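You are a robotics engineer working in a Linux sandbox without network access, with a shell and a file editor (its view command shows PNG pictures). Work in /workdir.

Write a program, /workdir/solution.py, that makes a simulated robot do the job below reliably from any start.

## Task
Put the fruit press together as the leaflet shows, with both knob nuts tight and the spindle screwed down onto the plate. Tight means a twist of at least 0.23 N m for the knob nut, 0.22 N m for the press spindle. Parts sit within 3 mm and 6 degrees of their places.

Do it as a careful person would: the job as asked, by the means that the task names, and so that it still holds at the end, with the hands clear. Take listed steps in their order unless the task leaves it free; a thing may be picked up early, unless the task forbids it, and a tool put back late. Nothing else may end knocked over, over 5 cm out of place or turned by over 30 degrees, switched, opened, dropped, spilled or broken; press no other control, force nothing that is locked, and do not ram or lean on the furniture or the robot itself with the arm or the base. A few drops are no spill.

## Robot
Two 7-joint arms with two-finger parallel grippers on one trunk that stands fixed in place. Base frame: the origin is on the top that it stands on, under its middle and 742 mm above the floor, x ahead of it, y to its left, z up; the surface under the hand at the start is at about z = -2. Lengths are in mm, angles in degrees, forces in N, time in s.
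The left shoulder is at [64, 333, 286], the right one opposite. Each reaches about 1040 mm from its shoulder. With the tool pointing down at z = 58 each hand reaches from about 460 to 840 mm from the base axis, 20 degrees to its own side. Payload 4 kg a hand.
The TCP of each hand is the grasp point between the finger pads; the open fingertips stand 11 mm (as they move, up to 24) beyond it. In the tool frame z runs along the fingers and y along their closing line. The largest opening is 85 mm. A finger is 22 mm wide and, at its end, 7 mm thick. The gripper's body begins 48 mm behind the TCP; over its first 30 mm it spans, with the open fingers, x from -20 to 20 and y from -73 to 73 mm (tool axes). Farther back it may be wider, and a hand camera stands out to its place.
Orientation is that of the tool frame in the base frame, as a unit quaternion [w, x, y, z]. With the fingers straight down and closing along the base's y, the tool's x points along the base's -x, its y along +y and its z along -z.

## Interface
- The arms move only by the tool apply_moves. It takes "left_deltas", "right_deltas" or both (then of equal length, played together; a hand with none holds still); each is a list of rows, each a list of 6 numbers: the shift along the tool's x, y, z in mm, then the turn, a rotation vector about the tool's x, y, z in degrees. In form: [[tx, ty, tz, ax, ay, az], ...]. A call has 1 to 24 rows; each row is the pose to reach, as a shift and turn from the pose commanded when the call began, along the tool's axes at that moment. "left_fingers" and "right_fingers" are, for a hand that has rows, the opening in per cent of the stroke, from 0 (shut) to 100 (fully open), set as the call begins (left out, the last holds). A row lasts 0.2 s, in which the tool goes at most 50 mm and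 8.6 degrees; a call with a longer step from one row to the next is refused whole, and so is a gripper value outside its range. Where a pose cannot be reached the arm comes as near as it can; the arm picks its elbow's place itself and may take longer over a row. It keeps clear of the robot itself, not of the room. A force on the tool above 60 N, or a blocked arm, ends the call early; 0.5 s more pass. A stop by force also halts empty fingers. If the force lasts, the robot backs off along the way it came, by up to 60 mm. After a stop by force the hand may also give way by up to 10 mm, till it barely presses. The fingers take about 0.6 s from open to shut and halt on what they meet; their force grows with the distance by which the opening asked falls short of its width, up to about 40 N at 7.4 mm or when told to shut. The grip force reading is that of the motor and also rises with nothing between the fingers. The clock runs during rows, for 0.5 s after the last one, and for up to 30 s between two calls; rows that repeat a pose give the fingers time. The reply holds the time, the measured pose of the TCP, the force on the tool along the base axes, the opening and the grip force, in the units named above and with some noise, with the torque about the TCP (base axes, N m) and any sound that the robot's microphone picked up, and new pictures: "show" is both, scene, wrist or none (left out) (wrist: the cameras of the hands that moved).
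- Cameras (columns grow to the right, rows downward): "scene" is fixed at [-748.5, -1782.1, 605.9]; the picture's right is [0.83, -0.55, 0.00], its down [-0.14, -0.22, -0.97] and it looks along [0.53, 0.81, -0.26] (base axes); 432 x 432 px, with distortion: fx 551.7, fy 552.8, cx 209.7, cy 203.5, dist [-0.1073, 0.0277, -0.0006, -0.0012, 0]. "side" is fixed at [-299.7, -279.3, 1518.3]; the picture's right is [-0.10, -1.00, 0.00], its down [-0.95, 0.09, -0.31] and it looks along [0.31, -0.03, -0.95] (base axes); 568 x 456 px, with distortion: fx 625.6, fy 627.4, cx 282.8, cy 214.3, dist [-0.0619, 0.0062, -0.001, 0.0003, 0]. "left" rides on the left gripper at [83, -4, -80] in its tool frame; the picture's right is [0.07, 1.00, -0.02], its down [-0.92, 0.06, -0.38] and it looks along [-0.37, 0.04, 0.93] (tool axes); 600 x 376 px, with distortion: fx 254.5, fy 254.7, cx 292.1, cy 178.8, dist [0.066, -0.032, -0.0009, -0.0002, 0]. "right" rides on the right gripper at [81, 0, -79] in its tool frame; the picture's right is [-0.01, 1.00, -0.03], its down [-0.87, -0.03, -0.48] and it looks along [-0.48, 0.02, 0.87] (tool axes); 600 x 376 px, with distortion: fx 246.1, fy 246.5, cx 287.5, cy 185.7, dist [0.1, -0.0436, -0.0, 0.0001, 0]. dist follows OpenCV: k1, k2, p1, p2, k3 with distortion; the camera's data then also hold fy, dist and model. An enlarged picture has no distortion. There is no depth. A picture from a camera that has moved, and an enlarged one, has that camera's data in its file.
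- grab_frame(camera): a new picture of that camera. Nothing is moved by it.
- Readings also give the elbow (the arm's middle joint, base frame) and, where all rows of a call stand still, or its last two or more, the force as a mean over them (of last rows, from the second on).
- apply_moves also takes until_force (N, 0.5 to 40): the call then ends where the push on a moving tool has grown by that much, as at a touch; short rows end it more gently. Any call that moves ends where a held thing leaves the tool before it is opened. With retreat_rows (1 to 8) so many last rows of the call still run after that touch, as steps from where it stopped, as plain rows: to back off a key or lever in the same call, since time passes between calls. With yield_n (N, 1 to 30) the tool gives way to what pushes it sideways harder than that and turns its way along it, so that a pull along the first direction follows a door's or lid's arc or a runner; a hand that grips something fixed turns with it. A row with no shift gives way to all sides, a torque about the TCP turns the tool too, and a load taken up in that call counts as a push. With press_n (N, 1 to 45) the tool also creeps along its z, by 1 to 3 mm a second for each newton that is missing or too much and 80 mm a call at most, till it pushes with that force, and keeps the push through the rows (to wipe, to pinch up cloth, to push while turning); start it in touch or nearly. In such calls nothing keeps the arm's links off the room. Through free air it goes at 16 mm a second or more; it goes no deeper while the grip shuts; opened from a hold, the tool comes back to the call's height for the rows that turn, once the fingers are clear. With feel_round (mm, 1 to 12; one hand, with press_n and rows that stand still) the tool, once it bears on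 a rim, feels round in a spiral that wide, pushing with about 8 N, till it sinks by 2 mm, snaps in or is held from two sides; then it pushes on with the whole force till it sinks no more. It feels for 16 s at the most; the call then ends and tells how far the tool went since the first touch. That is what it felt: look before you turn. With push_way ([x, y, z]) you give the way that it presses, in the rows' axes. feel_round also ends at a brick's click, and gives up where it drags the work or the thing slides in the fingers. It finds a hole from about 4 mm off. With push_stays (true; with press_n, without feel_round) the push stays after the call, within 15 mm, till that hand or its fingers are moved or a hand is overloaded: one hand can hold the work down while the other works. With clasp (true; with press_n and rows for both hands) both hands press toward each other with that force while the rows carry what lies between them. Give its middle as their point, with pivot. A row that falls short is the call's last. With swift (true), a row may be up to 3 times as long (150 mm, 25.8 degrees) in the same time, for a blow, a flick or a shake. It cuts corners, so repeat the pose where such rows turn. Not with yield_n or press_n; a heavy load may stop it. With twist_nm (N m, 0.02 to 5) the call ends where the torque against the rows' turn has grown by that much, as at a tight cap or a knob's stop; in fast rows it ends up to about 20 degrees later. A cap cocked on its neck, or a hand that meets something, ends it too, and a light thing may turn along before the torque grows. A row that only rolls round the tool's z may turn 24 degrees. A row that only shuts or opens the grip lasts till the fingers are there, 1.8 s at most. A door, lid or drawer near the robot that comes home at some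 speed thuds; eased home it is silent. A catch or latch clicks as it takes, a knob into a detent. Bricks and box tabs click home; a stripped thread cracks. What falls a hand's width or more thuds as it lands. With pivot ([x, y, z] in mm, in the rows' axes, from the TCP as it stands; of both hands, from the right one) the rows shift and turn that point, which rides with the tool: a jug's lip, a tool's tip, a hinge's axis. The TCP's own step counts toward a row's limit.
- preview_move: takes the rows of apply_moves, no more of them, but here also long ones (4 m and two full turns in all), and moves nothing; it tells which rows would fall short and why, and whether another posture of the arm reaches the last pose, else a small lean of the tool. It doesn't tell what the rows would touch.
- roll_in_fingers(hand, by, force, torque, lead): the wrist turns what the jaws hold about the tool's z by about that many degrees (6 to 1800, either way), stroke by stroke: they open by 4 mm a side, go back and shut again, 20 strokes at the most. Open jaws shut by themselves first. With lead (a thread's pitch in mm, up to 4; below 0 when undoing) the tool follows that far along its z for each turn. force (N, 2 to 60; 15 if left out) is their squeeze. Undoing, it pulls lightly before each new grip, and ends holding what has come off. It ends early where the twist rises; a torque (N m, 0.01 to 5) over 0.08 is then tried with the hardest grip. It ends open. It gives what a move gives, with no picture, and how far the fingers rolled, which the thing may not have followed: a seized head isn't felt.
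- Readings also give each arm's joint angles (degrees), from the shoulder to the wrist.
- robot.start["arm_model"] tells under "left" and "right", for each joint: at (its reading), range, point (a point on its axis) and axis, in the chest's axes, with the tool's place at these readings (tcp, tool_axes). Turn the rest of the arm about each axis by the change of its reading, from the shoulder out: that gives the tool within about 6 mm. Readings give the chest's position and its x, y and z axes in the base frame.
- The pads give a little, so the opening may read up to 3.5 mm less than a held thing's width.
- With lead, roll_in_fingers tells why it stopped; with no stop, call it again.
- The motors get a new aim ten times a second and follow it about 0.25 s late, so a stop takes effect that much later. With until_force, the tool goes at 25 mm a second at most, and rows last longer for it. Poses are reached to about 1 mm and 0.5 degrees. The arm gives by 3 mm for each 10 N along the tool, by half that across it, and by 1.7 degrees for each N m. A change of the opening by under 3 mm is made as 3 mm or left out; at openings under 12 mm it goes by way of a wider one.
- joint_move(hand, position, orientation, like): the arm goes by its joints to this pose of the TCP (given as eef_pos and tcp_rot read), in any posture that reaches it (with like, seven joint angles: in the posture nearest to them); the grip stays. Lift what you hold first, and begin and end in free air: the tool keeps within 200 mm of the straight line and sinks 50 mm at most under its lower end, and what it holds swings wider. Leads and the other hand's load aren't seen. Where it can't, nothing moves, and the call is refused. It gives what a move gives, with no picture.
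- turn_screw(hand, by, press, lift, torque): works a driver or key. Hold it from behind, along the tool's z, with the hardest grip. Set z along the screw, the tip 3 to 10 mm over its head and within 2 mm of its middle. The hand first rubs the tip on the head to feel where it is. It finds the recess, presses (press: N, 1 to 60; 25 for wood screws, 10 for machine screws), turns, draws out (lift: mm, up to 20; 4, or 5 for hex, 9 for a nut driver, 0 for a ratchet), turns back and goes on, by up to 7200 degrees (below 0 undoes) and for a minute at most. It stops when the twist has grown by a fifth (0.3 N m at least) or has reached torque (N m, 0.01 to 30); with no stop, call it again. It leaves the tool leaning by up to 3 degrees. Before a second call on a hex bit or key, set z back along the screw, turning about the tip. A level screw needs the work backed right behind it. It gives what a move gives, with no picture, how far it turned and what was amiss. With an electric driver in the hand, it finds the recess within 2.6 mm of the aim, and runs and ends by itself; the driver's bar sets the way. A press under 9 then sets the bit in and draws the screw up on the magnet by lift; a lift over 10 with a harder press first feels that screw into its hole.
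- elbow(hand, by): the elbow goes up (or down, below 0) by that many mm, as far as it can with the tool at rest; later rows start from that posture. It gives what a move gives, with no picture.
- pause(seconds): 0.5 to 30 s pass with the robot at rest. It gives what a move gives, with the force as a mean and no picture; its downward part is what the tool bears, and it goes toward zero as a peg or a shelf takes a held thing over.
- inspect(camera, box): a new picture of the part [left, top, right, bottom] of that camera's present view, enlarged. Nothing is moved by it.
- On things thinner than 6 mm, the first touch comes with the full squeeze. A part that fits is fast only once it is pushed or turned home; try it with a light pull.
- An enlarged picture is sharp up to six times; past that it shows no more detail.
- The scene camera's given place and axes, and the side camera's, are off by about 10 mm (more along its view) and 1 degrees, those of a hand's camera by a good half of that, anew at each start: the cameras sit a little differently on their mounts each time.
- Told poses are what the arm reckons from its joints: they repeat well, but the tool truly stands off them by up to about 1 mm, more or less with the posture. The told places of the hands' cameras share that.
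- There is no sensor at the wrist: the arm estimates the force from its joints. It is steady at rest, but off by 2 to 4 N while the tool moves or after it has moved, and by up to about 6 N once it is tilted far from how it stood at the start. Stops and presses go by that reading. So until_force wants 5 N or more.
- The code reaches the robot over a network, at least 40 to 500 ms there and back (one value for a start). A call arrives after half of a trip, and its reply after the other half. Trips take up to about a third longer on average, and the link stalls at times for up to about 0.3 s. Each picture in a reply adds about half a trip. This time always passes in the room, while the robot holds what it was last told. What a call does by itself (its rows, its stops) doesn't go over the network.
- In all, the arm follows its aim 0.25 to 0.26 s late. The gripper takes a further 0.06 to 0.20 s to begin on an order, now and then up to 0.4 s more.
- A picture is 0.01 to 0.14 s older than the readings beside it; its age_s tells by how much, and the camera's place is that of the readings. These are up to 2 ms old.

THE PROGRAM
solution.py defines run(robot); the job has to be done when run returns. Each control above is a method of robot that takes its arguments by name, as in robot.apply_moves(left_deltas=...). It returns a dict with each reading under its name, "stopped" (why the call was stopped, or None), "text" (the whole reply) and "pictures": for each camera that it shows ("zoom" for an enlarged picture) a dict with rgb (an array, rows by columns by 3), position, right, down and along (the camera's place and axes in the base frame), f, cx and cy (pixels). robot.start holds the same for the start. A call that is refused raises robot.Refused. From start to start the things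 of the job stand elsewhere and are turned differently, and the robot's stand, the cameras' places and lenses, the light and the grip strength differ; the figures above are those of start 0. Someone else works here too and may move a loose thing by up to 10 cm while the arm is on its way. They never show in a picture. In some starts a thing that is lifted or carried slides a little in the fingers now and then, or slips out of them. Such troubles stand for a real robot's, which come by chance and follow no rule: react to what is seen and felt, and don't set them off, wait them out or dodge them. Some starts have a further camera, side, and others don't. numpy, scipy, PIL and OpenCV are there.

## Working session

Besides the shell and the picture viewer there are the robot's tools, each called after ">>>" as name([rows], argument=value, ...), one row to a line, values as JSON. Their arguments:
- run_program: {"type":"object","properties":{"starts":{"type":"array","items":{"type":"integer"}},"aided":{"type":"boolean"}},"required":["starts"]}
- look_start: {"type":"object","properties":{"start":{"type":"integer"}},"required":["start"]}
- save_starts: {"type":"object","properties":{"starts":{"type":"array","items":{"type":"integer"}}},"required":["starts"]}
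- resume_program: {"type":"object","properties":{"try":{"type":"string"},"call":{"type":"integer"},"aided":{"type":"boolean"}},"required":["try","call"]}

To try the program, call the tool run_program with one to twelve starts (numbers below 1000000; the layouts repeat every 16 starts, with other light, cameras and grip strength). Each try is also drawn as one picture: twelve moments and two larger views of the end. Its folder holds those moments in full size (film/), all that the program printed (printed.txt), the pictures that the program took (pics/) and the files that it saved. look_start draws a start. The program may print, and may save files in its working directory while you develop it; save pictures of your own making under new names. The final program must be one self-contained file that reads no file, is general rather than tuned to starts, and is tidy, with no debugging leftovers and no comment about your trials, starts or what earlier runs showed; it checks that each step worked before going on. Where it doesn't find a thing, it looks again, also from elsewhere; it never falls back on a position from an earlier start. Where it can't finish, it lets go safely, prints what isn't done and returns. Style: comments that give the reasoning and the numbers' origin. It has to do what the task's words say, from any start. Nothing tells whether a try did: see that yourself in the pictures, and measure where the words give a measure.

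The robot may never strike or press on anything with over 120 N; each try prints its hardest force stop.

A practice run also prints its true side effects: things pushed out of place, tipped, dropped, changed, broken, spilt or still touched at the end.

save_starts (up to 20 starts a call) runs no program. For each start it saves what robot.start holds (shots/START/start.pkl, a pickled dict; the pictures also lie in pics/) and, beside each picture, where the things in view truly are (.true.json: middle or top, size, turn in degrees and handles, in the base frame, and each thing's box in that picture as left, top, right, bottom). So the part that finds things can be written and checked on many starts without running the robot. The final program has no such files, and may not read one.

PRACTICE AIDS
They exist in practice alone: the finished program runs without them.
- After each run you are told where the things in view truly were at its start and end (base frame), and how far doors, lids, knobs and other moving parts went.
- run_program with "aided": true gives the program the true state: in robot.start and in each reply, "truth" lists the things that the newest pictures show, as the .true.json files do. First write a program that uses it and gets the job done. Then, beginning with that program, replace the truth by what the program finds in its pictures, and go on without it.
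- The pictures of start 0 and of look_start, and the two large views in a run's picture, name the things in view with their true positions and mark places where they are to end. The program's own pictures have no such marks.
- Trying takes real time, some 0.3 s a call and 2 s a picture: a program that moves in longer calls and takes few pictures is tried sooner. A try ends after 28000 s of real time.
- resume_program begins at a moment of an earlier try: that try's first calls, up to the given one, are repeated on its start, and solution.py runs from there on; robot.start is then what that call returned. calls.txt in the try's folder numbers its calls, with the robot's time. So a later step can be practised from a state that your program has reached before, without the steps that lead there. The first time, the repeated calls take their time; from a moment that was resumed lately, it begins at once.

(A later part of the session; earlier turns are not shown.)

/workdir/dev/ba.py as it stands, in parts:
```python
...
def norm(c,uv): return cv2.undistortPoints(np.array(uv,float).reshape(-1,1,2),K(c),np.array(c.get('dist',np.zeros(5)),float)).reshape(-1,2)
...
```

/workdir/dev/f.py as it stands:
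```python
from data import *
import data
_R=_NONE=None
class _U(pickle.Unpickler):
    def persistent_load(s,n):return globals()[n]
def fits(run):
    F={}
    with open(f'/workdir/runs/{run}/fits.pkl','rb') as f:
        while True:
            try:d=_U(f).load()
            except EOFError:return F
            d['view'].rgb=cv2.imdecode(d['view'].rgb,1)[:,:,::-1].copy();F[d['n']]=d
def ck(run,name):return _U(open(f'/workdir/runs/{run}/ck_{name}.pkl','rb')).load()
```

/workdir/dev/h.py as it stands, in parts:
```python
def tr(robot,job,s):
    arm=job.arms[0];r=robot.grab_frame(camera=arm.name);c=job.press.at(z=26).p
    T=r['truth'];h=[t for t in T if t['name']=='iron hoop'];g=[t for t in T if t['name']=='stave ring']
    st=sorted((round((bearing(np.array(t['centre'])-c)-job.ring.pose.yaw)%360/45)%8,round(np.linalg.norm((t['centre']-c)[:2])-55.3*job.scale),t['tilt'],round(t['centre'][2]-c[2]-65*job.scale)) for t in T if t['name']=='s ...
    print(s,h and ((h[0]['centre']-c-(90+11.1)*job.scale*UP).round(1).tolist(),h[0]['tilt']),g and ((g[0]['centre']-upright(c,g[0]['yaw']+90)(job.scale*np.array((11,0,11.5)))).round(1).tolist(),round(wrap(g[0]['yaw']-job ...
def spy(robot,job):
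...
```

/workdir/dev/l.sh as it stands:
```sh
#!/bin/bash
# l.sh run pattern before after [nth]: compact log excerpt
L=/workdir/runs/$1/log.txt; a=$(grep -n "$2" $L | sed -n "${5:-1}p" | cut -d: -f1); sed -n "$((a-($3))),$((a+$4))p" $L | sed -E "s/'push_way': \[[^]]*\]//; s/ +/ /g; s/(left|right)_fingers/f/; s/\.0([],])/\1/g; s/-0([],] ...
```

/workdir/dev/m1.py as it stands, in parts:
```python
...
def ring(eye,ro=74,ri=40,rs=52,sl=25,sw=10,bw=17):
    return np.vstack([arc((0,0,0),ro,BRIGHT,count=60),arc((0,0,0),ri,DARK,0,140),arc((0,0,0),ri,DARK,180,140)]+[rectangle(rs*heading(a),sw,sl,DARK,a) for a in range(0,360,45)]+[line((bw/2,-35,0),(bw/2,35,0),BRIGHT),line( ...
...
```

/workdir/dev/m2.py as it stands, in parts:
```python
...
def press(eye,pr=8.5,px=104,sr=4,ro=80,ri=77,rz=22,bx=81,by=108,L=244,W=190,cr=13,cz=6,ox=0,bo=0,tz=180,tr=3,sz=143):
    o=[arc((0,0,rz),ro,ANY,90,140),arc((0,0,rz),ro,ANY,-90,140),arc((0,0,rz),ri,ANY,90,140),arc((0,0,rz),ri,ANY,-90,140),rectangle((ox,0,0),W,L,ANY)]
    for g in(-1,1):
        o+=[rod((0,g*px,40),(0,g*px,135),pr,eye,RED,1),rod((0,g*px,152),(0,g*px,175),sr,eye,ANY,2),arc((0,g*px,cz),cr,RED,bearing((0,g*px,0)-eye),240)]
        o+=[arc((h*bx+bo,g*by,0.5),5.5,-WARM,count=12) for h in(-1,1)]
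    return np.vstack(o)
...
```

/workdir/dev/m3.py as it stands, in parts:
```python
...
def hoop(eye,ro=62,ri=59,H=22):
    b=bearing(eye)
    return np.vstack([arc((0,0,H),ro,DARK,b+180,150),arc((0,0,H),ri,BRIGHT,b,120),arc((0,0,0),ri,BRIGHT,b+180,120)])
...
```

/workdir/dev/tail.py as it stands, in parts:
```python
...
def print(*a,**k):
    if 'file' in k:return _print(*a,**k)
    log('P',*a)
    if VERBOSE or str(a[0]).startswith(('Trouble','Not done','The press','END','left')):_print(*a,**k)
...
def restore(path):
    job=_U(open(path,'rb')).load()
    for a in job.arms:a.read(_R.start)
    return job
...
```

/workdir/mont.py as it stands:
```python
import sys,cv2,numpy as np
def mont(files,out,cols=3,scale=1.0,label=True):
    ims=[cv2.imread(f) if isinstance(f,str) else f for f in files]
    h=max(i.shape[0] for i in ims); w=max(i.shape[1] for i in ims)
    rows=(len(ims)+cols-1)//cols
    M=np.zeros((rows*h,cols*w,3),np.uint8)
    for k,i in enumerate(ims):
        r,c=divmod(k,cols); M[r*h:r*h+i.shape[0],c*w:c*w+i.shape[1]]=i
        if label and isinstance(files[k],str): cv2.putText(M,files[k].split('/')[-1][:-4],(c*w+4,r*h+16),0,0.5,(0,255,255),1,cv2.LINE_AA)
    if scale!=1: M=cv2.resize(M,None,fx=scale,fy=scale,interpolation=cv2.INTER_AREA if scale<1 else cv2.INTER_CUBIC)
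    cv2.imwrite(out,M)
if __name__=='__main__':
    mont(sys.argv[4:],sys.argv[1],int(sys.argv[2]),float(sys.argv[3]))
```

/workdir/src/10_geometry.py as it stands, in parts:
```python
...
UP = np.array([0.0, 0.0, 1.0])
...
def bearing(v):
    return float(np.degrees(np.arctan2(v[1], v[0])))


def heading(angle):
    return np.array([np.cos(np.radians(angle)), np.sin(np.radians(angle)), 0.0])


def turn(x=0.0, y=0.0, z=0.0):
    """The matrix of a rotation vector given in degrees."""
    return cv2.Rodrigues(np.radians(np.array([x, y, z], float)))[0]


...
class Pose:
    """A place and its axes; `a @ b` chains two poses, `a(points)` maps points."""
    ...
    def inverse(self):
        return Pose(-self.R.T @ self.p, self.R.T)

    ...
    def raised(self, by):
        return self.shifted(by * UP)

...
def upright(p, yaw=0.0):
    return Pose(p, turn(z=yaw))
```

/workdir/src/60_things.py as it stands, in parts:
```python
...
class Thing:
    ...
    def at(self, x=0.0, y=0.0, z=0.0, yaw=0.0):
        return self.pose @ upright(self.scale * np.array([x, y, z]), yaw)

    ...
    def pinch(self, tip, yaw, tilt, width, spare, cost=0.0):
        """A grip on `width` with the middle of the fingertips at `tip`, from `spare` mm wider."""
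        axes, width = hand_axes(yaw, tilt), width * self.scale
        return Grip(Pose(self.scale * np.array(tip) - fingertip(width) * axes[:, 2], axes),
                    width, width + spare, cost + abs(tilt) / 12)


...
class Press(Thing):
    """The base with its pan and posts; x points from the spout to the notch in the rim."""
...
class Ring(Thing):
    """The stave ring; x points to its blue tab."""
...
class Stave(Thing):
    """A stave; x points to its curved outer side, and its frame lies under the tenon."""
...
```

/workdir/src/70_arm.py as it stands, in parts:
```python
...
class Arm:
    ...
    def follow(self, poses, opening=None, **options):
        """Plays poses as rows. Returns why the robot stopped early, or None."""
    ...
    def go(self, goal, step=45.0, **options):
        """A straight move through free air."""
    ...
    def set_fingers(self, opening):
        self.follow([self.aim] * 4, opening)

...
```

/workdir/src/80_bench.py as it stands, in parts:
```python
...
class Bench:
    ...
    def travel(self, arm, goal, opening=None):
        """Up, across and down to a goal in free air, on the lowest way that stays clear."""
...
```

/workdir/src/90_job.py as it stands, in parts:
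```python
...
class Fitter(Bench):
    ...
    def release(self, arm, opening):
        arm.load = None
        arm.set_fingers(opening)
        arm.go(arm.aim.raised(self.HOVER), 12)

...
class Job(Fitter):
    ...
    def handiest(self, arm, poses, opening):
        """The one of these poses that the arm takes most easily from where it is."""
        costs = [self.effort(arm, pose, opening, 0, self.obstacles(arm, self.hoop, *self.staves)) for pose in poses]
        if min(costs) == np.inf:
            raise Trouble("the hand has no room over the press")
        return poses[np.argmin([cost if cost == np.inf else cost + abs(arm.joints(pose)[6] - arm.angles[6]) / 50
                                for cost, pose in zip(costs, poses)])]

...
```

```bash
cd /workdir && grep "P hoop\|P pressed\|P pinched" runs/046_start0/log.txt | cut -c1-150
```

```text
[313 690s] P hoop [ 0.43  7.63 18.96] [-1.03 -4.43] [0.26 1.5 ] -1.0
[317 702s] P pressed -90 [  2.26  -1.38 -18.57] 4.129986056666141 [-2.8 -1.6  6.4]
[328 716s] P hoop [-0.17  4.97 -1.55] [ 6.87 -6.01] [0.9  1.69] -0.4
[332 727s] P pressed -45 [ 1.58 -1.24 -5.39] 0.4299860566661522 [-4.  -1.6 19.7]
[343 742s] P hoop [-1.44  5.63 -4.95] [ 2.62 -6.1 ] [-0.69  1.37] -1.6
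[347 761s] P pinched -45 [0.46 0.05 0.04] 12.7 [-0.9 -0.2  0.7]
[358 776s] P hoop [ 0.29  2.99 -4.14] [ 1.52 -5.7 ] [0.19 0.16] -1.0
[362 792s] P pinched -45 [-0.14 -0.45  0.14] 12.7 [ 0.1  0.2 -0.1]
[373 807s] P hoop [ 0.38  3.09 -4.56] [ 1.75 -5.  ] [ 0.26 -0.08] -0.6
[377 823s] P pinched -45 [-0.04 -0.15  0.04] 12.7 [-1.5  0.2  1.8]
[388 839s] P hoop [ 0.33  3.01 -4.26] [ 1.37 -5.41] [ 0.31 -0.23] -0.6
[392 854s] P pinched -45 [ 0.16 -0.05 -0.16] 12.7 [-1.6  0.4  0. ]
[403 870s] P hoop [ 0.5   2.96 -3.86] [ 1.71 -5.55] [ 0.6  -0.12] -0.6
[407 886s] P pinched -45 [-0.14  0.05  0.24] 12.5 [-1.7 -0.4 -0.6]
[418 901s] P hoop [ 0.22  3.03 -4.61] [ 1.43 -5.66] [ 0.55 -0.4 ] -0.2
[422 917s] P pinched -45 [-0.14 -0.25  0.04] 12.5 [-1.  -0.4  2.7]
[433 933s] P hoop [ 0.47  2.9  -3.97] [ 1.69 -5.27] [ 0.5  -0.16] -0.4
[438 950s] P pinched -45 [0.26 0.05 0.04] 12.5 [-1.6 -0.2  2.5]
[449 966s] P hoop [ 0.49  2.97 -4.2 ] [ 1.59 -5.07] [ 0.39 -0.34] -0.2
[453 982s] P pinched -45 [-0.14 -0.05  0.14] 12.5 [-1.6  1.1  0.9]
[464 997s] P hoop [-1.38  2.39 -3.17] [ 1.4  -4.37] [ 0.98 -0.26] 0.0
[468 1013s] P pinched -45 [ 0.06 -0.05 -0.16] 12.5 [-1.4  0.3  0.2]
[479 1028s] P hoop [-1.15  2.66 -3.29] [ 1.8  -4.25] [ 0.82 -0.4 ] -0.1
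[483 1044s] P pinched -45 [ 0.26 -0.15 -0.06] 12.5 [-2.2  1.2 -0.4]
[496 1064s] P hoop [-1.11  2.84 -3.79] [ 2.16 -3.8 ] [ 0.83 -0.12] -0.1
[501 1081s] P pinched -45 [-0.34  0.05  0.04] 12.7 [-1.9  0.7 -0.1]
[512 1097s] P hoop [-1.19  2.82 -3.52] [ 1.82 -4.91] [0.92 0.05] -0.1
[516 1113s] P pinched -45 [0.06 0.15 0.24] 12.7 [-0.9  0.6  1. ]
[527 1128s] P hoop [-1.16  3.28 -3.93] [ 1.99 -4.27] [0.59 0.09] -0.0
[531 1144s] P pinched -45 [-0.04 -0.35  0.44] 12.7 [-0.4  1.8 -1. ]
[542 1160s] P hoop [-1.3   3.37 -3.73] [ 1.81 -5.25] [0.56 0.05] -0.0
[546 1176s] P pinched -45 [-0.14 -0.45  0.14] 12.7 [-2.9 -0.3  0.9]
[557 1192s] P hoop [-1.28  3.14 -3.55] [ 1.74 -5.32] [ 0.79 -0.01] -0.2
[561 1207s] P pinched -45 [ 0.06 -0.15 -0.06] 12.7 [-4.  -0.3  0.6]
[572 1222s] P hoop [-1.38  3.28 -3.44] [ 1.74 -5.61] [ 0.74 -0.15] -0.5
[576 1238s] P pinched -45 [ 0.06 -0.35  0.04] 12.7 [-2.8 -0.7  1.8]
[587 1254s] P hoop [-1.44  3.32 -3.65] [ 2.12 -5.59] [ 0.96 -0.24] 0.1
[591 1270s] P pinched -45 [-0.24 -0.15  0.04] 12.7 [-1.   1.   0.4]
[602 1285s] P hoop [-1.6   3.36 -3.5 ] [ 2.01 -5.37] [0.51 0.13] -0.4
[606 1301s] P pinched -45 [ 0.06  0.15 -0.26] 12.7 [-3.2  0.6  1.8]
[617 1317s] P hoop [-1.59  3.42 -3.47] [ 2.33 -5.42] [ 0.79 -0.2 ] -0.3
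[621 1332s] P pinched -45 [-0.14 -0.05 -0.06] 12.7 [-1.6 -0.6  1.4]
[632 1348s] P hoop [-1.58  3.46 -3.82] [ 2.67 -5.35] [ 0.68 -0.07] -0.2
[636 1364s] P pinched -45 [0.06 0.05 0.34] 12.7 [-3.3  0.2  1.5]
[647 1379s] P hoop [-1.67  3.52 -3.9 ] [ 2.93 -5.02] [ 0.39 -0.36] -0.3
[651 1395s] P pinched -45 [-0.14  0.15 -0.26] 12.7 [0.1 0.3 1.9]
[662 1411s] P hoop [-1.71  3.49 -3.5 ] [ 2.62 -5.61] [ 0.39 -0.36] -0.3
[666 1423s] P pressed -45 [ 0.91 -0.78 -0.16] 1.2299860566661351 [-2.8 -0.5  4. ]
```

```bash
cd /workdir && grep -n "fit .* iron hoop" runs/046_start0/log.txt | sed -E 's/ +/ /g' | cut -c1-200 | sed -n 5,16p; ls runs/046_start0 | grep -v "^f[0-9]" | tr '\n' ' '; ls runs/046_start0/film; grep "end " runs/046_start0/log.txt | tail -14
```

```text
322:[290 652s] fit 81 iron hoop 0.64 127 x [0.07 0.1 0.18 0. 0. 0. ] at [238.3 14.57 -1.43] yaw 0.0 lean 0.0 TRUE-fit [-0.3, 0.4, -0.8] tilt 0
326:[294 659s] fit 82 iron hoop HELD 0.60 108 x [-0.14 0.26 -0.35 -3.39 0.33 0.54] at [240.07 14.41 49.87] yaw 0.6 lean 3.6 TRUE-fit [0.6, -0.3, -0.1] tilt 3
330:[298 668s] fit 83 iron hoop HELD 0.67 110 x [ 0.02 -0.33 0.27 -1.01 0.15 -0.08] at [ 278.68 -288.97 160.47] yaw -23.1 lean 1.1 TRUE-fit [-0.5, -0.1, -0.7] tilt 1
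332:[300 670s] fit 84 iron hoop HELD 0.62 112 x [ 0. 0.44 0.27 -0.15 -0.09 -0.01] at [ 277.68 -288.3 140.32] yaw -23.2 lean 0.2 TRUE-fit [0.3, 0.3, -0.6] tilt 0
334:[302 673s] fit 85 iron hoop HELD 0.43 80 x [-0.05 -0.79 -0.18 1.58 0.46 0.18] at [ 279.85 -287.7 128.84] yaw -23.0 lean 1.4 TRUE-fit [-0.1, -0.4, -1.1] tilt 2
343:[313 690s] fit 89 iron hoop 0.69 91 x [ 4.33 3.43 -0.94 -4.24 0.97 0. ] at [ 277.5 -281.29 124.78] yaw -2.5 lean 4.5 (27 guesses) TRUE-fit [0.3, 0.5, -0.0] tilt 4
358:[328 716s] fit 93 iron hoop 0.83 92 x [ 3.87 0.74 -1.45 -5.64 -7.19 0. ] at [ 276.9 -283.95 104.27] yaw -2.1 lean 9.1 (27 guesses) TRUE-fit [0.3, -0.1, 0.6] tilt 9
373:[343 742s] fit 97 iron hoop 0.87 92 x [ -5.91 1.45 -15.26 -5.52 -3.1 0. ] at [ 275.63 -283.3 100.87] yaw -2.3 lean 6.6 (27 guesses) TRUE-fit [-0.2, 0.2, -0.1] tilt 7
388:[358 776s] fit 101 iron hoop 0.89 92 x [ 0.24 2.76 -24.04 -6.56 -2.01 0. ] at [ 277.36 -285.93 101.68] yaw -2.3 lean 5.9 (27 guesses) TRUE-fit [-0.1, -0.1, 0.1] tilt 6
403:[373 807s] fit 105 iron hoop 0.90 91 x [-5.75 3.11 -4.56 -4.91 -1.96 0. ] at [ 277.45 -285.83 101.26] yaw -2.4 lean 5.3 (27 guesses) TRUE-fit [-0.1, -0.1, 0.5] tilt 6
418:[388 839s] fit 109 iron hoop 0.89 91 x [ 0.27 2.7 -24.17 -6.51 -1.77 0. ] at [ 277.4 -285.91 101.56] yaw -2.4 lean 5.6 (27 guesses) TRUE-fit [0.8, -0.1, 0.2] tilt 6
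433:[403 870s] fit 113 iron hoop 0.88 92 x [ 0.38 2.81 -23.88 -6.13 -1.92 0. ] at [ 277.58 -285.96 101.96] yaw -2.3 lean 5.8 (27 guesses) TRUE-fit [0.7, -0.0, -0.2] tilt 6
calls.txt ck_clearingthehands.pkl ck_findingtheparts.pkl ck_hoop.pkl ck_stave1.pkl ck_stave2.pkl ck_stave3.pkl ck_stave4.pkl ck_stave5.pkl ck_stave6.pkl ck_stave7.pkl ck_stave8.pkl ck_stavering.pkl film film.png fits.pkl log.txt pics printed.txt solution.py 00_0s.png
01_39s.png
02_83s.png
03_176s.png
04_246s.png
05_346s.png
06_535s.png
07_739s.png
08_966s.png
09_1132s.png
10_1326s.png
11_1431s.png
[672 1430s] end stave [-3.16  0.96  0.22] 5
[672 1430s] end stave [2.41 3.59 0.22] 5
[672 1430s] end stave [-0.74  2.52  0.22] 4
[672 1430s] end stave [0.97 3.01 0.22] 4
[672 1430s] end stave [-1.63 -1.71  0.22] 3
[672 1430s] end stave [2.94 0.88 0.22] 2
[672 1430s] end stave [1.47 0.36 0.22] 0
[672 1430s] end stave [ 0.76 -0.09  0.22] 0
[672 1430s] end iron hoop [-2.28  4.83 -4.09] 6
[672 1430s] end pressing plate [ 44.94 424.22 -45.49] 0
[672 1430s] end cross beam [-164.36  215.13 -153.85] 0
[672 1430s] end knob nut [-143.46  405.03 -176.57] 0
[672 1430s] end knob nut [ -38.94  371.45 -176.57] 0
[672 1430s] end press spindle [  27.01 -260.16 -135.5 ] 0
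```

```bash
cd /workdir && dev/l.sh 046_start0 "P hoop" 22 22
```

```text
[290] fit 81 iron hoop 0.64 127 x [0.07 0.1 0.18 0. 0. 0. ] at [238.3 14.57 -1.43] yaw 0.0 lean 0.0 TRUE-fit [-0.3,0.4,-0.8] tilt 0
[291] r (9,[0.1,0.1,37.8,0,0,0]) {until_force: 12} -> [290.8,33.2,34.9] F [-0.3,-0.6,1.5] Tz -0.04 op 18.7 0.1 
[292] r (4,[0,0,0,0,0,0]) {f: 0.0} -> [290.9,33.4,35.1] F [-0.4,-0.1,2.1] Tz -0.09 op 3.6 36.7 
[293] r (7,[0,0,-55,0,0,0]) -> [291.1,33.8,90.2] F [-0.6,-0.9,-2.4] Tz -0.08 op 3.9 36.5 
[294] fit 82 iron hoop HELD 0.60 108 x [-0.14 0.26 -0.35 -3.39 0.33 0.54] at [240.07 14.41 49.87] yaw 0.6 lean 3.6 TRUE-fit [0.6,-0.3,-0.1] tilt 3
[295] r (7,[0,0,-179.1,0,0,0]) -> [290.7,33.8,269.4] F [-0.4,0.4,-1.7] Tz -0.04 op 3.9 36.7 
[296] joint r -> [335,-292,269.2] F [0.1,1.2,-3.8] Tz -0.01 op 3.9 36.8 
[297] r (7,[-0.8,4.1,70.8,0,0,0]) -> [334.8,-292.3,198.1] F [0.8,0.1,-1.2] Tz -0.09 op 3.9 36.9 
[298] fit 83 iron hoop HELD 0.67 110 x [ 0.02 -0.33 0.27 -1.01 0.15 -0.08] at [ 278.68 -288.97 160.47] yaw -23.1 lean 1.1 TRUE-fit [-0.5,-0.1,-0.7] tilt 1
[299] r (5,[-0.3,1.2,21.3,1,0.2,-0.1]) -> [334.9,-291.9,176.7] F [-0.9,0.9,-2.3] Tz -0.09 op 3.9 36.5 
[300] fit 84 iron hoop HELD 0.62 112 x [ 0. 0.44 0.27 -0.15 -0.09 -0.01] at [ 277.68 -288.3 140.32] yaw -23.2 lean 0.2 TRUE-fit [0.3,0.3,-0.6] tilt 0
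[301] r (6,[-0.2,1.2,16.4,0,0,0]) {until_force: 12} -> [336.8,-290.7,164] F [-0.2,0.5,6.9] Tz -0.01 op 3.9 36.4 
[302] fit 85 iron hoop HELD 0.43 80 x [-0.05 -0.79 -0.18 1.58 0.46 0.18] at [ 279.85 -287.7 128.84] yaw -23.0 lean 1.4 TRUE-fit [-0.1,-0.4,-1.1] tilt 2
[303] r (4,[0,0,0,0,0,0]) {f: 22.1} -> [337.2,-290.8,163.9] F [0.2,-1.8,1.5] Tz 0.03 op 18.7 0.0 
[304] r (7,[1,-5.3,-69.8,0,0,0]) -> [334.6,-291.7,230.3] F [0,-0.1,-0.4] Tz -0.08 op 18.7 0.1 
[305] joint r -> [241.4,-333.1,276.8] F [0,1.2,-1.6] Tz -0.04 op 18.7 0.1 
[306] r (2,[0,0,0,0,0,0]) {f: 100.0} -> [241.2,-332.7,276.5] F [0.1,1.2,-2] Tz -0.03 op 85.3 0.1 
[307] fit 86 stave ring 0.72 86 x [-0.67 0.63 0.04 0. 0. -0.2 ] at [ 277.33 -287.42 22.55] yaw -3.4 lean 0.0 TRUE-fit [0.5,0,-0.2] tilt 0
[308] r (4,[37.6,38.9,10.1,0,0,0]) -> [296.5,-332.9,275.8] F [-1.7,-0.1,-0.4] Tz -0.06 op 85.3 0.1 
[310] r (5,[-23.8,-92,-6.4,0,0,0]) -> [214,-285.2,275.7] F [-1.3,-0.6,0.2] Tz 0.01 op 85.3 0.0 
[312] r (5,[-65.1,67.4,-17.4,0,0,0]) -> [213.3,-380.9,275.7] F [-0.9,0.7,1.1] Tz -0.06 op 85.3 0.0 
[313] fit 89 iron hoop 0.69 91 x [ 4.33 3.43 -0.94 -4.24 0.97 0. ] at [ 277.5 -281.29 124.78] yaw -2.5 lean 4.5 (27 guesses) TRUE-fit [0.3,0.5,0] tilt 4
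[313] P hoop [ 0.43 7.63 18.96] [-1.03 -4.43] [0.26 1.5 ] -1.0
[314] joint r -> [275.1,-339.2,221.8] F [-0.3,-0.3,0] Tz -0.2 op 85.3 0.1 
[315] r (2,[0,0,0,0,0,0]) {f: 42.9} -> [274.8,-339.5,221.8] F [-0.4,-0.3,0.1] Tz -0.19 op 36.4 0.0 
[316] r (4,[0,0,35,0,0,0]) -> [273.9,-339.2,187.6] F [-0.6,1.2,-0.5] Tz -0.12 op 36.4 0.0 
[317] r (22,[0,0,42.5,0,0,0]) {until_force: 16} -> [276.6,-340.7,153.5] F [-2.8,-1.6,6.4] Tz -0.04 op 34.1 2.0 stopped in row 22 (right hand): the force on the tool chang
[317] P pressed -90 [ 2.26 -1.38 -18.57] 4.129986056666141 [-2.8 -1.6 6.4]
[318] r (7,[1.3,-1.2,-68.6,1,0,-0.3]) -> [275.5,-338.7,220.9] F [-0.4,0.1,-0.1] Tz -0.1 op 35.9 0.0 
[319] r (1,[0,0,0,0,0,0]) -> [275.3,-339,220.4] F [-0.2,-0.1,-0.2] Tz -0.1 op 35.9 0.0 
[320] joint r -> [254.3,-340.9,276.4] F [0,0.6,-0.4] Tz -0.07 op 35.9 0.0 
[321] r (2,[0,0,0,0,0,0]) {f: 100.0} -> [254.2,-340.9,276] F [0,0.7,-0.5] Tz -0.07 op 85.3 0.1 
[322] fit 90 stave ring 0.66 86 x [0.63 0.23 0.05 0. 0. 0.62] at [ 277.97 -287.23 22.61] yaw -2.8 lean 0.0 TRUE-fit [0.9,-0.3,-0.2] tilt 0
[323] r (4,[26.6,47.6,7.1,0,0,0]) -> [309.1,-340.6,275.6] F [-3.5,0.6,-1.3] Tz -0.27 op 85.3 0.0 
[325] r (5,[0,-95.3,0,0,0,0]) -> [226.6,-293.1,276] F [-0.1,0,-0.6] Tz -0.08 op 85.3 0.1 
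[327] r (5,[-79.7,47.6,-21.4,0,0,0]) -> [226.2,-388.4,276.1] F [-1,0.2,-0.2] Tz -0.12 op 85.3 0.1 
[328] fit 93 iron hoop 0.83 92 x [ 3.87 0.74 -1.45 -5.64 -7.19 0. ] at [ 276.9 -283.95 104.27] yaw -2.1 lean 9.1 (27 guesses) TRUE-fit [0.3,-0.1,0.6] tilt 9
[328] P hoop [-0.17 4.97 -1.55] [ 6.87 -6.01] [0.9 1.69] -0.4
[329] joint r -> [314.4,-325.4,222.6] F [-1.7,0.3,1] Tz -0.09 op 85.3 0.0 
[330] r (3,[0,0,17.5,0,0,0]) {f: 42.9} -> [313.9,-325.3,204.7] F [-1.4,0.6,0.8] Tz -0.02 op 36.4 0.1 
[331] r (4,[0,0,35,0,0,0]) -> [313.4,-325.5,169.7] F [-0.2,-0.2,1.1] Tz -0.23 op 36.4 0.0 
[332] r (14,[0,0,27.4,0,0,0]) {until_force: 22} -> [315.4,-326.7,149.8] F [-4,-1.6,19.7] Tz 0.06 op 34.3 5.0 
[332] P pressed -45 [ 1.58 -1.24 -5.39] 0.4299860566661522 [-4. -1.6 19.7]
[333] r (7,[0,0,-62.4,0,0,0]) -> [313.4,-325.5,167.8] F [-2.5,0.4,-1.1] Tz -0.14 op 36.4 0.0 stopped in row 3 (right hand): the held thing left the tool; the commanded po
[334] r (4,[-0.2,0.4,-37.4,0.1,-0.2,-0.1]) -> [313.4,-325.6,205.4] F [-0.4,0.2,-1.3] Tz -0.04 op 36.4 0.2 
```

```bash
cd /workdir && python3 mont.py v/a.png 3 0.7 runs/046_start0/f087.jpg runs/046_start0/f091.jpg runs/046_start0/f095.jpg runs/046_start0/f099.jpg runs/046_start0/f100.jpg runs/046_start0/f101.jpg; python3 -c "
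from PIL import Image;print(Image.open('/workdir/v/a.png').size)"; for s in 1 3 4 5 6; do echo == $s; grep "P hoop\|P pressed\|P pinched" runs/046_start$s/log.txt | sed -E 's/ +/ /g; s/([0-9]\.[0-9])[0-9]+/\1/g' | cut -c1-100; done
```

```text
(1260, 528)
== 1
[285 588s] P hoop [ 0.4 -10.0 18.6] [0.0 5.3] [ 1.1 -2.1 ] -1.0
[289 599s] P pressed 90 [ 1.5 -1.1 -12.3] 10.7 [ 1.3 -2.5 3.8]
[300 612s] P hoop [-4.6 -2.1 -0.2] [5.2 2.2] [ 1.4 -2.1] -1.1
[304 624s] P pressed 45 [ 3.9 0.3 -3.2] 1.2 [ 3.1 0. 15.9]
[315 637s] P hoop [-4.8 -1.2 -2.0] [ 4.6 -0.2] [ 0.6 -2.0] -1.0
[319 653s] P pressed 0 [ 3.7 -0.2 -0.7] 1.1 [ 3.8 1.9 19. ]
[330 666s] P hoop [-5.5 -0.9 -1.5] [4.0 0.2] [ 0.8 -1.9] -1.1
[334 677s] P pressed 0 [ 4.5 0.1 -1.3] 0.4 [ 3. 0.6 21.6]
[345 691s] P hoop [-3.9 -0.5 -0.4] [ 0.3 -0.4] [ 0.4 -1.9] -1.1
[354 717s] P pinched 45 [ 0.0 -0.5 0.0] 13.2 [-0.5 -0.4 2.6]
[365 732s] P hoop [ 0.1 -2.2 -0.0] [-0.0 0.0] [ 0.8 -1.4] -1.0
[369 750s] P pinched 135 [ 0.4 -0.0 0.2] 13.2 [ 0.5 -2.4 3.5]
[380 764s] P hoop [-0.1 -0.9 -0.1 ] [0. 0.2] [ 0.8 -0.4] -0.0
== 3
[283 553s] P hoop [ 0.2 -8.0 13.0] [1.1 5.5] [ 1.3 -0.3] -0.5
[287 563s] P pressed 90 [ 1.2 -0.5 -7.4] 10.2 [-1.2 0.6 1.7]
[298 576s] P hoop [-4.0 -3.5 2.6] [3.8 5.2] [ 1.7 -0.3] -0.3
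[302 587s] P pressed 45 [ 2.2 0.4 -7.9] 0.0 [-1.6 2.8 15.8]
[313 600s] P hoop [-6.6 -4.8 -0. ] [0.5 0.3 ] [-0.4 -1.5] -0.5
[317 617s] P pinched 45 [-0.3 -0.2 0.9] 13.1 [-1.9 -0.4 2.5]
[328 632s] P hoop [-1.0 -0.8 0.8] [ 0.9 -0.4] [ 1.3 -0.9 ] -0.2
[333 652s] P pinched 135 [ 0.2 -0.3 -0.0] 13.1 [-0.4 -0.4 0.7]
[344 665s] P hoop [-0.7 -2.4 0.3] [0.3 0.4] [ 0.5 -1. ] -0.6
[348 682s] P pinched 45 [-0.0 0.0 -0.0] 13.1 [-1.5 0.7 1.2]
[359 696s] P hoop [ 1.0 -0.8 0.9] [ 1.4 -0.2] [ 2.0 -0.0] -0.4
[363 711s] P pinched 225 [-0.0 0.1 0.0] 13.1 [-1.2 1.8 1.7]
[374 725s] P hoop [1.8 0.0 0.6] [ 1.2 -0.1] [ 2.4 -0.0] -0.5
[378 740s] P pinched 225 [-0.3 -0.0 0.3] 13.1 [-1.9 0.7 1. ]
[389 755s] P hoop [ 1.7 -0.3 0.8] [ 1.1 -0.5] [ 2.4 -0.4] -1.0
[393 774s] P pinched 135 [-0.1 -0.0 0.4] 12.8 [-1.5 0.4 0.9]
[404 788s] P hoop [ 0.4 -0.2 0.7] [ 0.7 -0.3] [ 0.8 -0.2] -1.5
== 4
[287 548s] P hoop [-5.3 4.3 3.6] [ 1.2 -6.8] [-0.8 0.4] 0.1
[291 557s] P pressed -135 [ 0.5 -1.3 -9.4] -0.4 [-1. -3.3 12.4]
[302 569s] P hoop [-0.6 1.6 -0.6] [0.2 0.1] [-1.1 1.2] -0.1
[306 588s] P pinched -135 [ 0.2 0.2 -0.4] 12.4 [-0.4 3.1 1.3]
[317 601s] P hoop [-0.6 0.8 -0.6] [ 0.2 -0.2] [-0.9 1.5] -0.3
[321 616s] P pinched -135 [0.0 0.3 0.0] 12.4 [-0.1 0.8 1.6]
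[332 629s] P hoop [-0.5 0.8 -0.6] [-0.1 -0.1] [-0.8 0.9] -0.2
== 5
[336 672s] P hoop [ 2.5 -5.2 18.1] [-4.1 -1.1] [-2.8 -1.7] 1.6
[340 687s] P pressed -180 [ 0.1 1.0 -19.8] 1.9 [0.2 0.2 1.4]
[351 701s] P hoop [ 3.3 -4.1 1.4] [1.8 2.3] [-2.2 -1.2] 1.8
[355 712s] P pressed 45 [ 0.8 2.4 -3.6] 0.3 [-0.7 2.3 13.1]
[366 726s] P hoop [ 1.3 -4.2 -0.4] [-0.9 2.9] [-2.5 -1.2] 1.7
[370 736s] P pressed 90 [ 0.0 2.2 -2.0] 0.2 [-3. 0.9 17.4]
[381 750s] P hoop [ 1.1 -4.7 -0.8] [-1.1 1.1] [-2.7 -1.3] 1.8
[385 767s] P pinched 135 [0.4 0.0 0.4] 12.8 [1. 0.3 1.3]
[396 781s] P hoop [-0.4 -3.5 -0.8] [0.0 0.7] [-1.5 -1.8 ] 1.2
[400 799s] P pinched 45 [ 0.0 -0.3 -0.2] 12.8 [ 0.1 -1.5 0.7]
[411 814s] P hoop [-0.1 -2.0 -0.7] [-0.0 0.1] [-2.3 -1.8] 1.1
[415 829s] P pinched 45 [ 0.1 -0.4 -0.0] 12.8 [-0.1 -2.1 0.7]
[426 844s] P hoop [-0.1 -1.6 -0.7] [0.0 0.6] [-2.2 -1.4] 1.0
[430 859s] P pinched 45 [ 0.0 -0.5 0.2] 12.8 [ 0.1 -2.3 1.8]
[441 873s] P hoop [-0.1 -0.8 -0.7] [-0.3 0.4] [-1.9 -0.6] 1.1
[445 888s] P pinched 45 [-0.0 0.1 -0.2] 12.8 [-0.6 -1. 1.6]
[456 904s] P hoop [-0.4 -0.4 -0.6] [-0.2 0.2] [-1.8 0.2] 1.1
[460 922s] P pinched -45 [-0.0 0.4 -0.0] 12.8 [-0.6 0.4 1.1]
[471 937s] P hoop [-0.2 -0.1 -0.5] [0.4 0.8] [-1.4 0.6] 0.8
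[475 952s] P pinched -45 [0.0 0.2 0.2] 12.8 [0. 1.1 0.8]
[486 967s] P hoop [ 0.1 -0.1 -0.5] [0.4 0.3] [-1.2 0.5] 0.7
== 6
[282 566s] P hoop [ 6.5 0.1 18.2 ] [-3.4 -0.3] [ 0.6 -0.6] -0.3
[286 579s] P pressed -180 [ 0.5 0.7 -12.3] 8.7 [-0.3 -0.5 -1.4]
[297 592s] P hoop [3.6 4.1 0.5] [-3.3 -2.2] [ 0.4 -0.9] 0.1
[301 603s] P pressed -135 [-0.1 -1.7 -3.8] -0.0 [-4.1 -3.7 21.4]
[312 615s] P hoop [ 2.7 2.3 -1.2] [ 0.0 -0.5] [ 0.0 -0.7] 0.2
[318 637s] P pinched -135 [ 0.2 -0.2 0.3] 12.7 [ 0.5 0. -0.2]
[329 651s] P hoop [ 1.5 -0.3 -1.0] [-0.4 0.8] [ 1.0 -1.2] 0.6
[333 670s] P pinched 135 [ 0.4 0.1 -0.2] 12.5 [3.6 1.7 1.4]
[344 684s] P hoop [-0.5 0.1 -1.1] [0.1 0.1] [-0.6 -1.2] -0.3
[348 702s] P pinched 45 [-0.4 -0.1 -0.2] 12.5 [-1.3 -0.2 -0.3]
[359 716s] P hoop [-0.8 0.0 -1.1 ] [-0.3 -0.3] [-0.8 -0.8] -0.5
```

View /workdir/v/a.png

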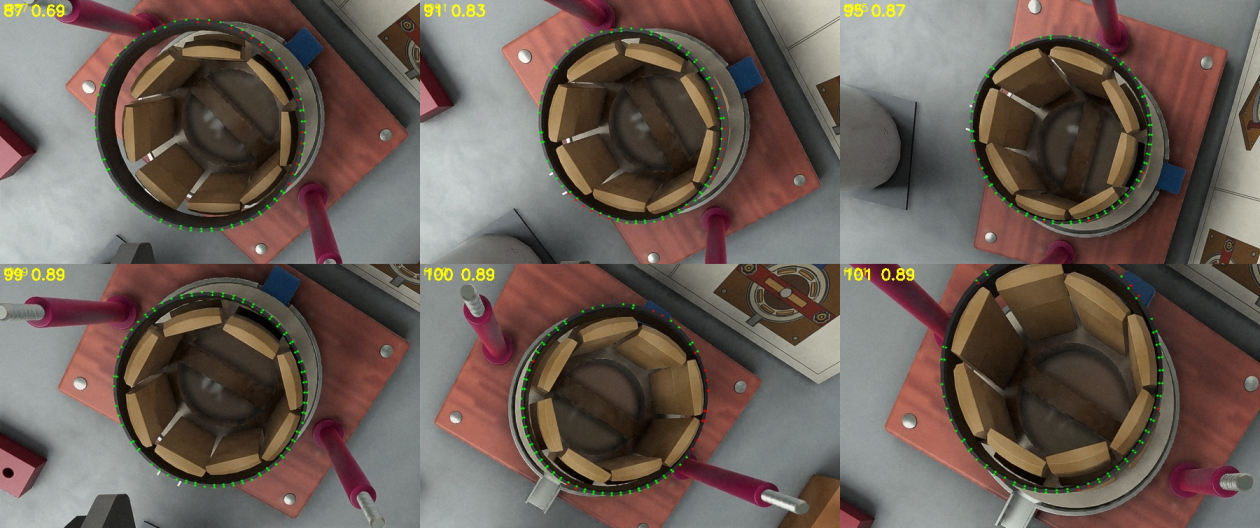

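```bash
cd /workdir && for s in 1 3 4 5 6; do grep "P END" runs/046_start$s/log.txt | cut -c1-170;  grep "end stave \[" runs/046_start$s/log.txt | sed -E 's/.*stave //; s/ +/ /g' | tr '\n' ';'; echo; done; cat > dev/q1.py <<'EOF'
from f import *
import sys
np.set_printoptions(suppress=True,precision=1,linewidth=200)
for s in (0,1,3,4,5,6):
    run=f'046_start{s}'
    job=ck(run,'hoop');P=job.press.pose
    F=fits(run);print('==',s,'first slot stave origin idx')
    last=None
    for n,d in F.items():
        if d['thing'].name=='iron hoop' and np.linalg.norm((d['pose'].p-P.p)[:2])<20:
            T=d['truth'];ring=[t for t in T if t['name']=='stave ring'];st=[t for t in T if t['name']=='stave']
            if not ring:continue
            c=P.inverse()(ring[0]['centre'])-job.scale*np.array((10.5,0,0))
            o={}
            for t in st:
                q=P.inverse()(t['centre'])-c;a=int(round(bearing(q)/45))%8
                o[a]=q[:2]@heading(a*45)[:2]-55.25*job.scale
            h=[t for t in T if t['name']=='iron hoop'][0];hq=P.inverse()(h['centre'])-c
            l=' '.join(f'{o.get(a,np.nan):5.1f}' for a in range(8))+f'  hoop {hq[0]:.1f} {hq[1]:.1f} {hq[2]-89.6*job.scale:.1f} t{h["tilt"]}'+(' H%d'%round(bearing(P.inverse()(d['view'].tool.p))) if d['held'] else '')
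            if l!=last and (d['held'] or n%4==1) and n<110:print(n,l)
            last=l
EOF
cd dev && python3 q1.py
```

```text
[911 1710s] P END ring:0.8/0 stave8:1.7/1 hoop:1.7/0 plate:0.8/0 beam:2.3/0 nut2:2.4/0 spindle:0.6/0
[ 0.67 -0.45 0.01] 0;[ 0.98 -0.11 0.01] 0;[0.34 0.23 0.01] 0;[ 0.68 -0.08 0.01] 0;[1.29 0.11 0.01] 0;[ 1.17 -1.22 0.01] 1;[0.46 0.23 0.01] 0;[ 0.31 -0.44 0.01] 0;
[939 1811s] P END ring:1.0/0 stave8:2.0/1 hoop:1.4/1 plate:1.5/0 beam:2.2/0 nut2:2.6/0 spindle:303.7/0
[ 1.4 -0.22 0.02] 0;[ 0.16 -0.48 0.02] 0;[-0.1 -1.39 0.02] 0;[-0.32 -1.15 0.02] 0;[ 0.57 -1.87 0.02] 1;[ 1.77 -0.61 0.02] 0;[1.03 0.26 0.02] 1;[ 1.29 -0.99 0.02] 0;
[782 1432s] P END ring:1.4/0 stave8:1.9/0 hoop:1.0/0 plate:1.3/0 beam:2.0/0 nut2:10.7/0 spindle:279.3/0
[-0.56 0.97 -0.44] 0;[-0.15 1.03 -0.44] 0;[-0.23 1.22 -0.44] 0;[-0.17 1.72 -0.44] 0;[-1.32 1.13 -0.44] 0;[-0.67 1.77 -0.44] 0;[-0.91 1.2 -0.44] 0;[ 0.09 0.7 -0.44] 0;
[1100 2058s] P END ring:1.9/0 stave8:2.5/1 hoop:1.3/0 plate:0.4/0 beam:2.2/0 nut2:2.6/0 spindle:481.8/86
[0.05 0.42 0.37] 0;[0.39 0.81 0.37] 0;[-0.78 2.33 0.37] 0;[0.9 1.94 0.37] 0;[-1.32 0.96 0.37] 0;[-1.13 1.67 0.37] 0;[0.4 1.08 0.37] 0;[-0.66 0.61 0.37] 1;
[801 1544s] P END ring:1.3/0 stave8:2.2/1 hoop:1.5/1 plate:0.8/0 beam:2.3/0 nut2:1.9/0 spindle:1.6/0
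[-0.08 -1.01 -0. ] 0;[-0.66 -0.97 -0. ] 0;[-1.58 -1.46 -0. ] 0;[-0.55 -0.95 -0. ] 0;[ 0.03 -0.45 -0. ] 1;[-0.61 -1.41 -0. ] 0;[-1.1 -0.83 -0. ] 0;[-0.14 -1.47 -0. ] 0;
== 0 first slot stave origin idx
83  -0.3   0.8   0.6   1.3   0.3  -0.3  -0.6  -0.7  hoop -0.3 -0.4 54.1 t1 H-1
84  -0.3   0.8   0.6   1.3   0.3  -0.3  -0.6  -0.7  hoop -0.3 0.6 34.1 t0 H-1
85  -0.3   0.8   0.6   0.5   0.3  -0.3  -0.6  -0.0  hoop 1.7 0.7 22.1 t2 H1
== 1 first slot stave origin idx
80  -0.7  -0.2  -0.1   0.3   0.9   0.4  -0.7  -0.6  hoop -0.9 0.9 57.6 t0 H-1
81  -0.7  -0.2  -0.1   0.3   0.9   0.4  -0.7  -0.6  hoop -0.7 -0.1 35.6 t0 H-2
82  -0.7  -0.2  -0.1   0.3   0.9   0.4  -0.7  -0.1  hoop 0.3 0.1 22.6 t1 H-2
== 3 first slot stave origin idx
84   0.3   0.4  -0.4  -0.7  -0.2  -0.1   0.5  -0.4  hoop -0.8 0.6 56.4 t0 H-41
85   0.3   0.4  -0.4  -0.7  -0.2  -0.1   0.5  -0.4  hoop -0.8 0.6 35.4 t0 H-41
86   0.3  -0.3  -0.4   0.0  -0.2   0.6   0.5  -0.4  hoop 0.3 -0.4 22.4 t1 H-39
== 4 first slot stave origin idx
83  -0.2  -1.1  -0.1  -0.2   0.6   1.4   1.0  -0.4  hoop 1.4 -0.1 50.6 t4 H1
84  -0.2  -1.1  -0.1  -0.2   0.6   1.4   1.0  -0.4  hoop 0.8 -1.0 49.6 t4 H1
85  -0.2  -1.1  -0.1  -0.2   0.6   1.4   1.0  -0.4  hoop 0.0 -0.4 36.6 t0 H2
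86  -0.2  -1.1  -0.1  -0.2   0.6   1.4   1.0  -0.4  hoop 0.0 -0.4 21.6 t2 H2
== 5 first slot stave origin idx
99  -1.1  -1.1  -0.8  -0.7  -0.5   0.7   0.1  -0.3  hoop -0.3 -0.9 55.8 t0 H-177
100  -1.1  -1.1  -0.8  -0.7  -0.5   0.7   0.1  -0.3  hoop -0.3 -0.9 35.8 t0 H-178
101  -1.1  -1.1  -0.8  -0.7  -0.5   0.7   0.1  -0.3  hoop -0.3 -0.9 21.8 t0 H-177
== 6 first slot stave origin idx
80  -0.3  -0.9  -0.6   0.6  -0.2   0.4   0.1   0.3  hoop -0.1 -0.4 51.1 t2 H-1
81  -0.3  -0.9  -0.6   0.6  -0.2   0.4   0.1   0.3  hoop -1.1 -0.3 34.1 t0 H-2
82  -0.3  -0.9  -0.6  -0.1  -0.2   0.4   0.1   0.3  hoop 0.9 -0.4 21.1 t1 H-2
```

```bash
cd /workdir && cat dev/h.py; cat ed.py; cat mk.sh; grep CHECKPOINT runs/046_start0/log.txt | tail -3; sed -n 310,316p runs/046_start0/calls.txt | cut -c1-100
```

```text
def tr(robot,job,s):
    arm=job.arms[0];r=robot.grab_frame(camera=arm.name);c=job.press.at(z=26).p
    T=r['truth'];h=[t for t in T if t['name']=='iron hoop'];g=[t for t in T if t['name']=='stave ring']
    st=sorted((round((bearing(np.array(t['centre'])-c)-job.ring.pose.yaw)%360/45)%8,round(np.linalg.norm((t['centre']-c)[:2])-55.3*job.scale),t['tilt'],round(t['centre'][2]-c[2]-65*job.scale)) for t in T if t['name']=='stave')
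    print(s,h and ((h[0]['centre']-c-(90+11.1)*job.scale*UP).round(1).tolist(),h[0]['tilt']),g and ((g[0]['centre']-upright(c,g[0]['yaw']+90)(job.scale*np.array((11,0,11.5)))).round(1).tolist(),round(wrap(g[0]['yaw']-job.press.pose.yaw,90),1)),len(st),' '.join(f'{a}:{b}/{t}'+(f'/z{z}' if abs(z)>1 else '') for a,b,t,z in st if t>1 or abs(z)>1))
def spy(robot,job):
    global print,VERBOSE
    VERBOSE=True
    p=print
    def q(*a,**k):
        p(*a,**k)
        if a and isinstance(a[0],str) and a[0] in('hoop','pressed','pinched','plate'):tr(robot,job,'   true')
    print=q
def sub(f,a,b,n=1):
    f='/workdir/src/'+[x for x in __import__('os').listdir('/workdir/src') if x.startswith(str(f))][0] if isinstance(f,int) else f
    s=open(f).read();assert s.count(a)>=1,('missing',a);assert n!=1 or s.count(a)==1,('many',a);open(f,'w').write(s.replace(a,b))
def between(f,a,b,new):
    f='/workdir/src/'+[x for x in __import__('os').listdir('/workdir/src') if x.startswith(str(f))][0] if isinstance(f,int) else f
    s=open(f).read();assert s.count(a)==1,(s.count(a),a);i=s.index(a);j=s.index(b,i+len(a)) if b else len(s);open(f,'w').write(s[:i]+new+s[j:])
#!/bin/bash
# mk.sh [experiment.py] : dev build ; mk.sh final : clean build
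cd /workdir
if [ "$1" = final ]; then cat src/*.py > solution.py; else cat src/*.py dev/tail.py $1 > solution.py; fi
python3 -m py_compile solution.py
[245 559s] CHECKPOINT stave8 245
[273 614s] CHECKPOINT hoop 273
[668 1426s] CHECKPOINT clearingthehands 668
310 687.5 s apply_moves
311 687.9 s inspect
312 689.9 s apply_moves
313 690.2 s inspect
314 692.7 s joint_move
315 694.6 s apply_moves
316 696.3 s apply_moves
```

```bash
cd /workdir && cat dev/h.py > dev/x.py; cat >> dev/x.py <<'EOF'
def main(robot):
    job=restore('/workdir/runs/046_start0/ck_hoop.pkl');arm=job.arms[0];arm.aim=arm.pose;arm.parked=False;job.arms[1].parked=True
    spy(robot,job);self=job
    level = (Ring.TOP + Stave.SHOULDER - Stave.TENON) * self.scale
    seat = self.press.at(z=Press.FLOOR).raised(level);job.ring.filled=True;job.hoop.pose=seat
    tr(robot,job,'start')
    for slot in (-45,-135):
        grips = [self.hoop.pinch(55.1 * heading(slot) + 6 * UP, slot + half, 0, 14.2, 26) for half in (90, -90)]
        opening = grips[0].opening
        goal = self.handiest(arm, [seat @ grip.pose for grip in grips], opening)
        self.travel(arm, goal.raised(self.HOVER), opening)
        arm.go(goal, 5, until_force=self.TOUCH)
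        arm.set_fingers(0);tr(robot,job,f'shut {arm.opening} {arm.force}')
        F=upright(seat(55*self.scale*heading(slot))-70*UP,seat.yaw+slot)
        for a in (2,4,0):
            arm.follow([F@Pose(R=turn(y=a))@F.inverse()@goal]*3);tr(robot,job,f'tilt {a} {arm.opening} {arm.force}')
        self.release(arm, opening);tr(robot,job,'open')
EOF
grep -n "class Pose" -A8 src/10_geometry.py | head -12; ./mk.sh dev/x.py
```

```text
47:class Pose:
48-    """A place and its axes; `a @ b` chains two poses, `a(points)` maps points."""
49-
50-    def __init__(self, p=(0, 0, 0), R=np.eye(3)):
51-        self.p, self.R = np.array(p, float), np.array(R, float)
52-
53-    def __matmul__(self, other):
54-        return Pose(self(other.p), self.R @ other.R)
55-
```

>>> resume_program(try="046_start0", call=358, aided=true)

```text
start 0: the program ran to its end; ended at 804 s after 15 calls; force stops 0; side effects: none; picture: runs/047_start0/film.png
truly, at the start (base frame, mm): stave ring middle [199.0, -766.0, 9.0], turned -91.0 degrees; stave middle [139.0, -482.0, 57.0], turned 49.0 degrees; stave middle [108.0, -518.0, 57.0], turned 49.0 degrees; stave middle [78.0, -553.0, 57.0], turned 49.0 degrees; stave middle [48.0, -588.0, 57.0], turned 49.0 degrees; stave middle [183.0, -520.0, 57.0], turned -128.0 degrees; stave middle [152.0, -555.0, 57.0], turned -131.0 degrees; stave middle [122.0, -591.0, 57.0], turned -131.0 degrees; stave middle [92.0, -626.0, 57.0], turned -131.0 degrees; iron hoop middle [304.0, -48.0, 8.0], turned -105.0 degrees; pressing plate middle [340.0, 133.0, 46.0], turned -63.0 degrees; cross beam middle [122.0, -67.0, 13.0], turned -95.0 degrees; knob nut middle [155.0, 217.0, 6.0], turned -84.0 degrees; knob nut middle [258.0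, 179.0, 6.0], turned -114.0 degrees; press spindle middle [293.0, -550.0, 48.0], turned 132.0 degrees; leaflet middle [498.0, -239.0, 138.0], turned -90.0 degrees
truly, at the end (base frame, mm): stave ring middle [288.0, -287.0, 33.0], turned -92.0 degrees; stave middle [329.0, -289.0, 82.0], turned -92.0 degrees; stave middle [241.0, -322.0, 82.0], turned 133.0 degrees; stave middle [313.0, -325.0, 82.0], turned -137.0 degrees; stave middle [278.0, -340.0, 82.0], turned 179.0 degrees; stave middle [315.0, -252.0, 82.0], turned -46.0 degrees; stave middle [227.0, -286.0, 82.0], turned 87.0 degrees; stave middle [243.0, -250.0, 82.0], turned 43.0 degrees; stave middle [279.0, -237.0, 82.0], turned -1.0 degrees; iron hoop middle [278.0, -290.0, 117.0], turned -122.0 degrees; pressing plate middle [340.0, 133.0, 46.0], turned -63.0 degrees; cross beam middle [122.0, -67.0, 13.0], turned -95.0 degrees; knob nut middle [155.0, 217.0, 6.0], turned -84.0 degrees; knob nut middle [258.0, 179.0, 6.0], turned -114.0 degrees; press spindle middle [293.0, -550.0, 48.0], turned 132.0 degrees; leaflet middle [498.0, -239.0, 138.0], turned -90.0 degrees
start ([-0.1, 3.9, -4.1], 6) ([0.8, -0.5, -0.2], -0.6) 8 0:-2/4 1:-1/2 3:-2/2 4:-4/4 5:-4/5 6:-2/3 7:-2/3
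shut 12.7 [-0.4 -0.1 -1.1] ([-0.1, 0.9, -1.1], 3) ([0.8, -0.5, -0.2], -0.6) 8 0:-2/4 1:-2/3 2:-2/3 3:-3/3 4:-3/3 5:-2/2 6:0/2
tilt 2 12.7 [-2.   1.4 -0.7] ([1.9, -1.1, -0.1], 2) ([0.8, 0.5, -0.2], -0.6) 8 0:-1/3 1:-2/4 2:-3/4 3:-4/4 6:1/3
tilt 4 12.7 [-2.2  1.3 -1.9] ([4.9, -3.1, 1.9], 2) ([1.8, -0.7, -0.2], 0.4) 8 2:-2/2 3:-4/2 4:-3/2 6:2/5 7:4/4
tilt 0 12.7 [-0.4 -1.5  3.3] ([1.9, -0.1, 0.9], 1) ([0.8, 1.3, -0.2], 0.4) 8 6:-1/3
open ([0.9, -1.1, 0.9], 1) ([0.8, 2.3, -0.2], 0.4) 8 6:0/3
Traceback (most recent call last):
  File "solution.py", line 1793, in run
    try:(globals().get('main') or _run)(_R)
        ~~~~~~~~~~~~~~~~~~~~~~~~~~~~~~~^^^^
  File "solution.py", line 1819, in main
    goal = self.handiest(arm, [seat @ grip.pose for grip in grips], opening)
  File "solution.py", line 1552, in handiest
    raise Trouble("the hand has no room over the press")
<run_path>.Trouble: the hand has no room over the press
```

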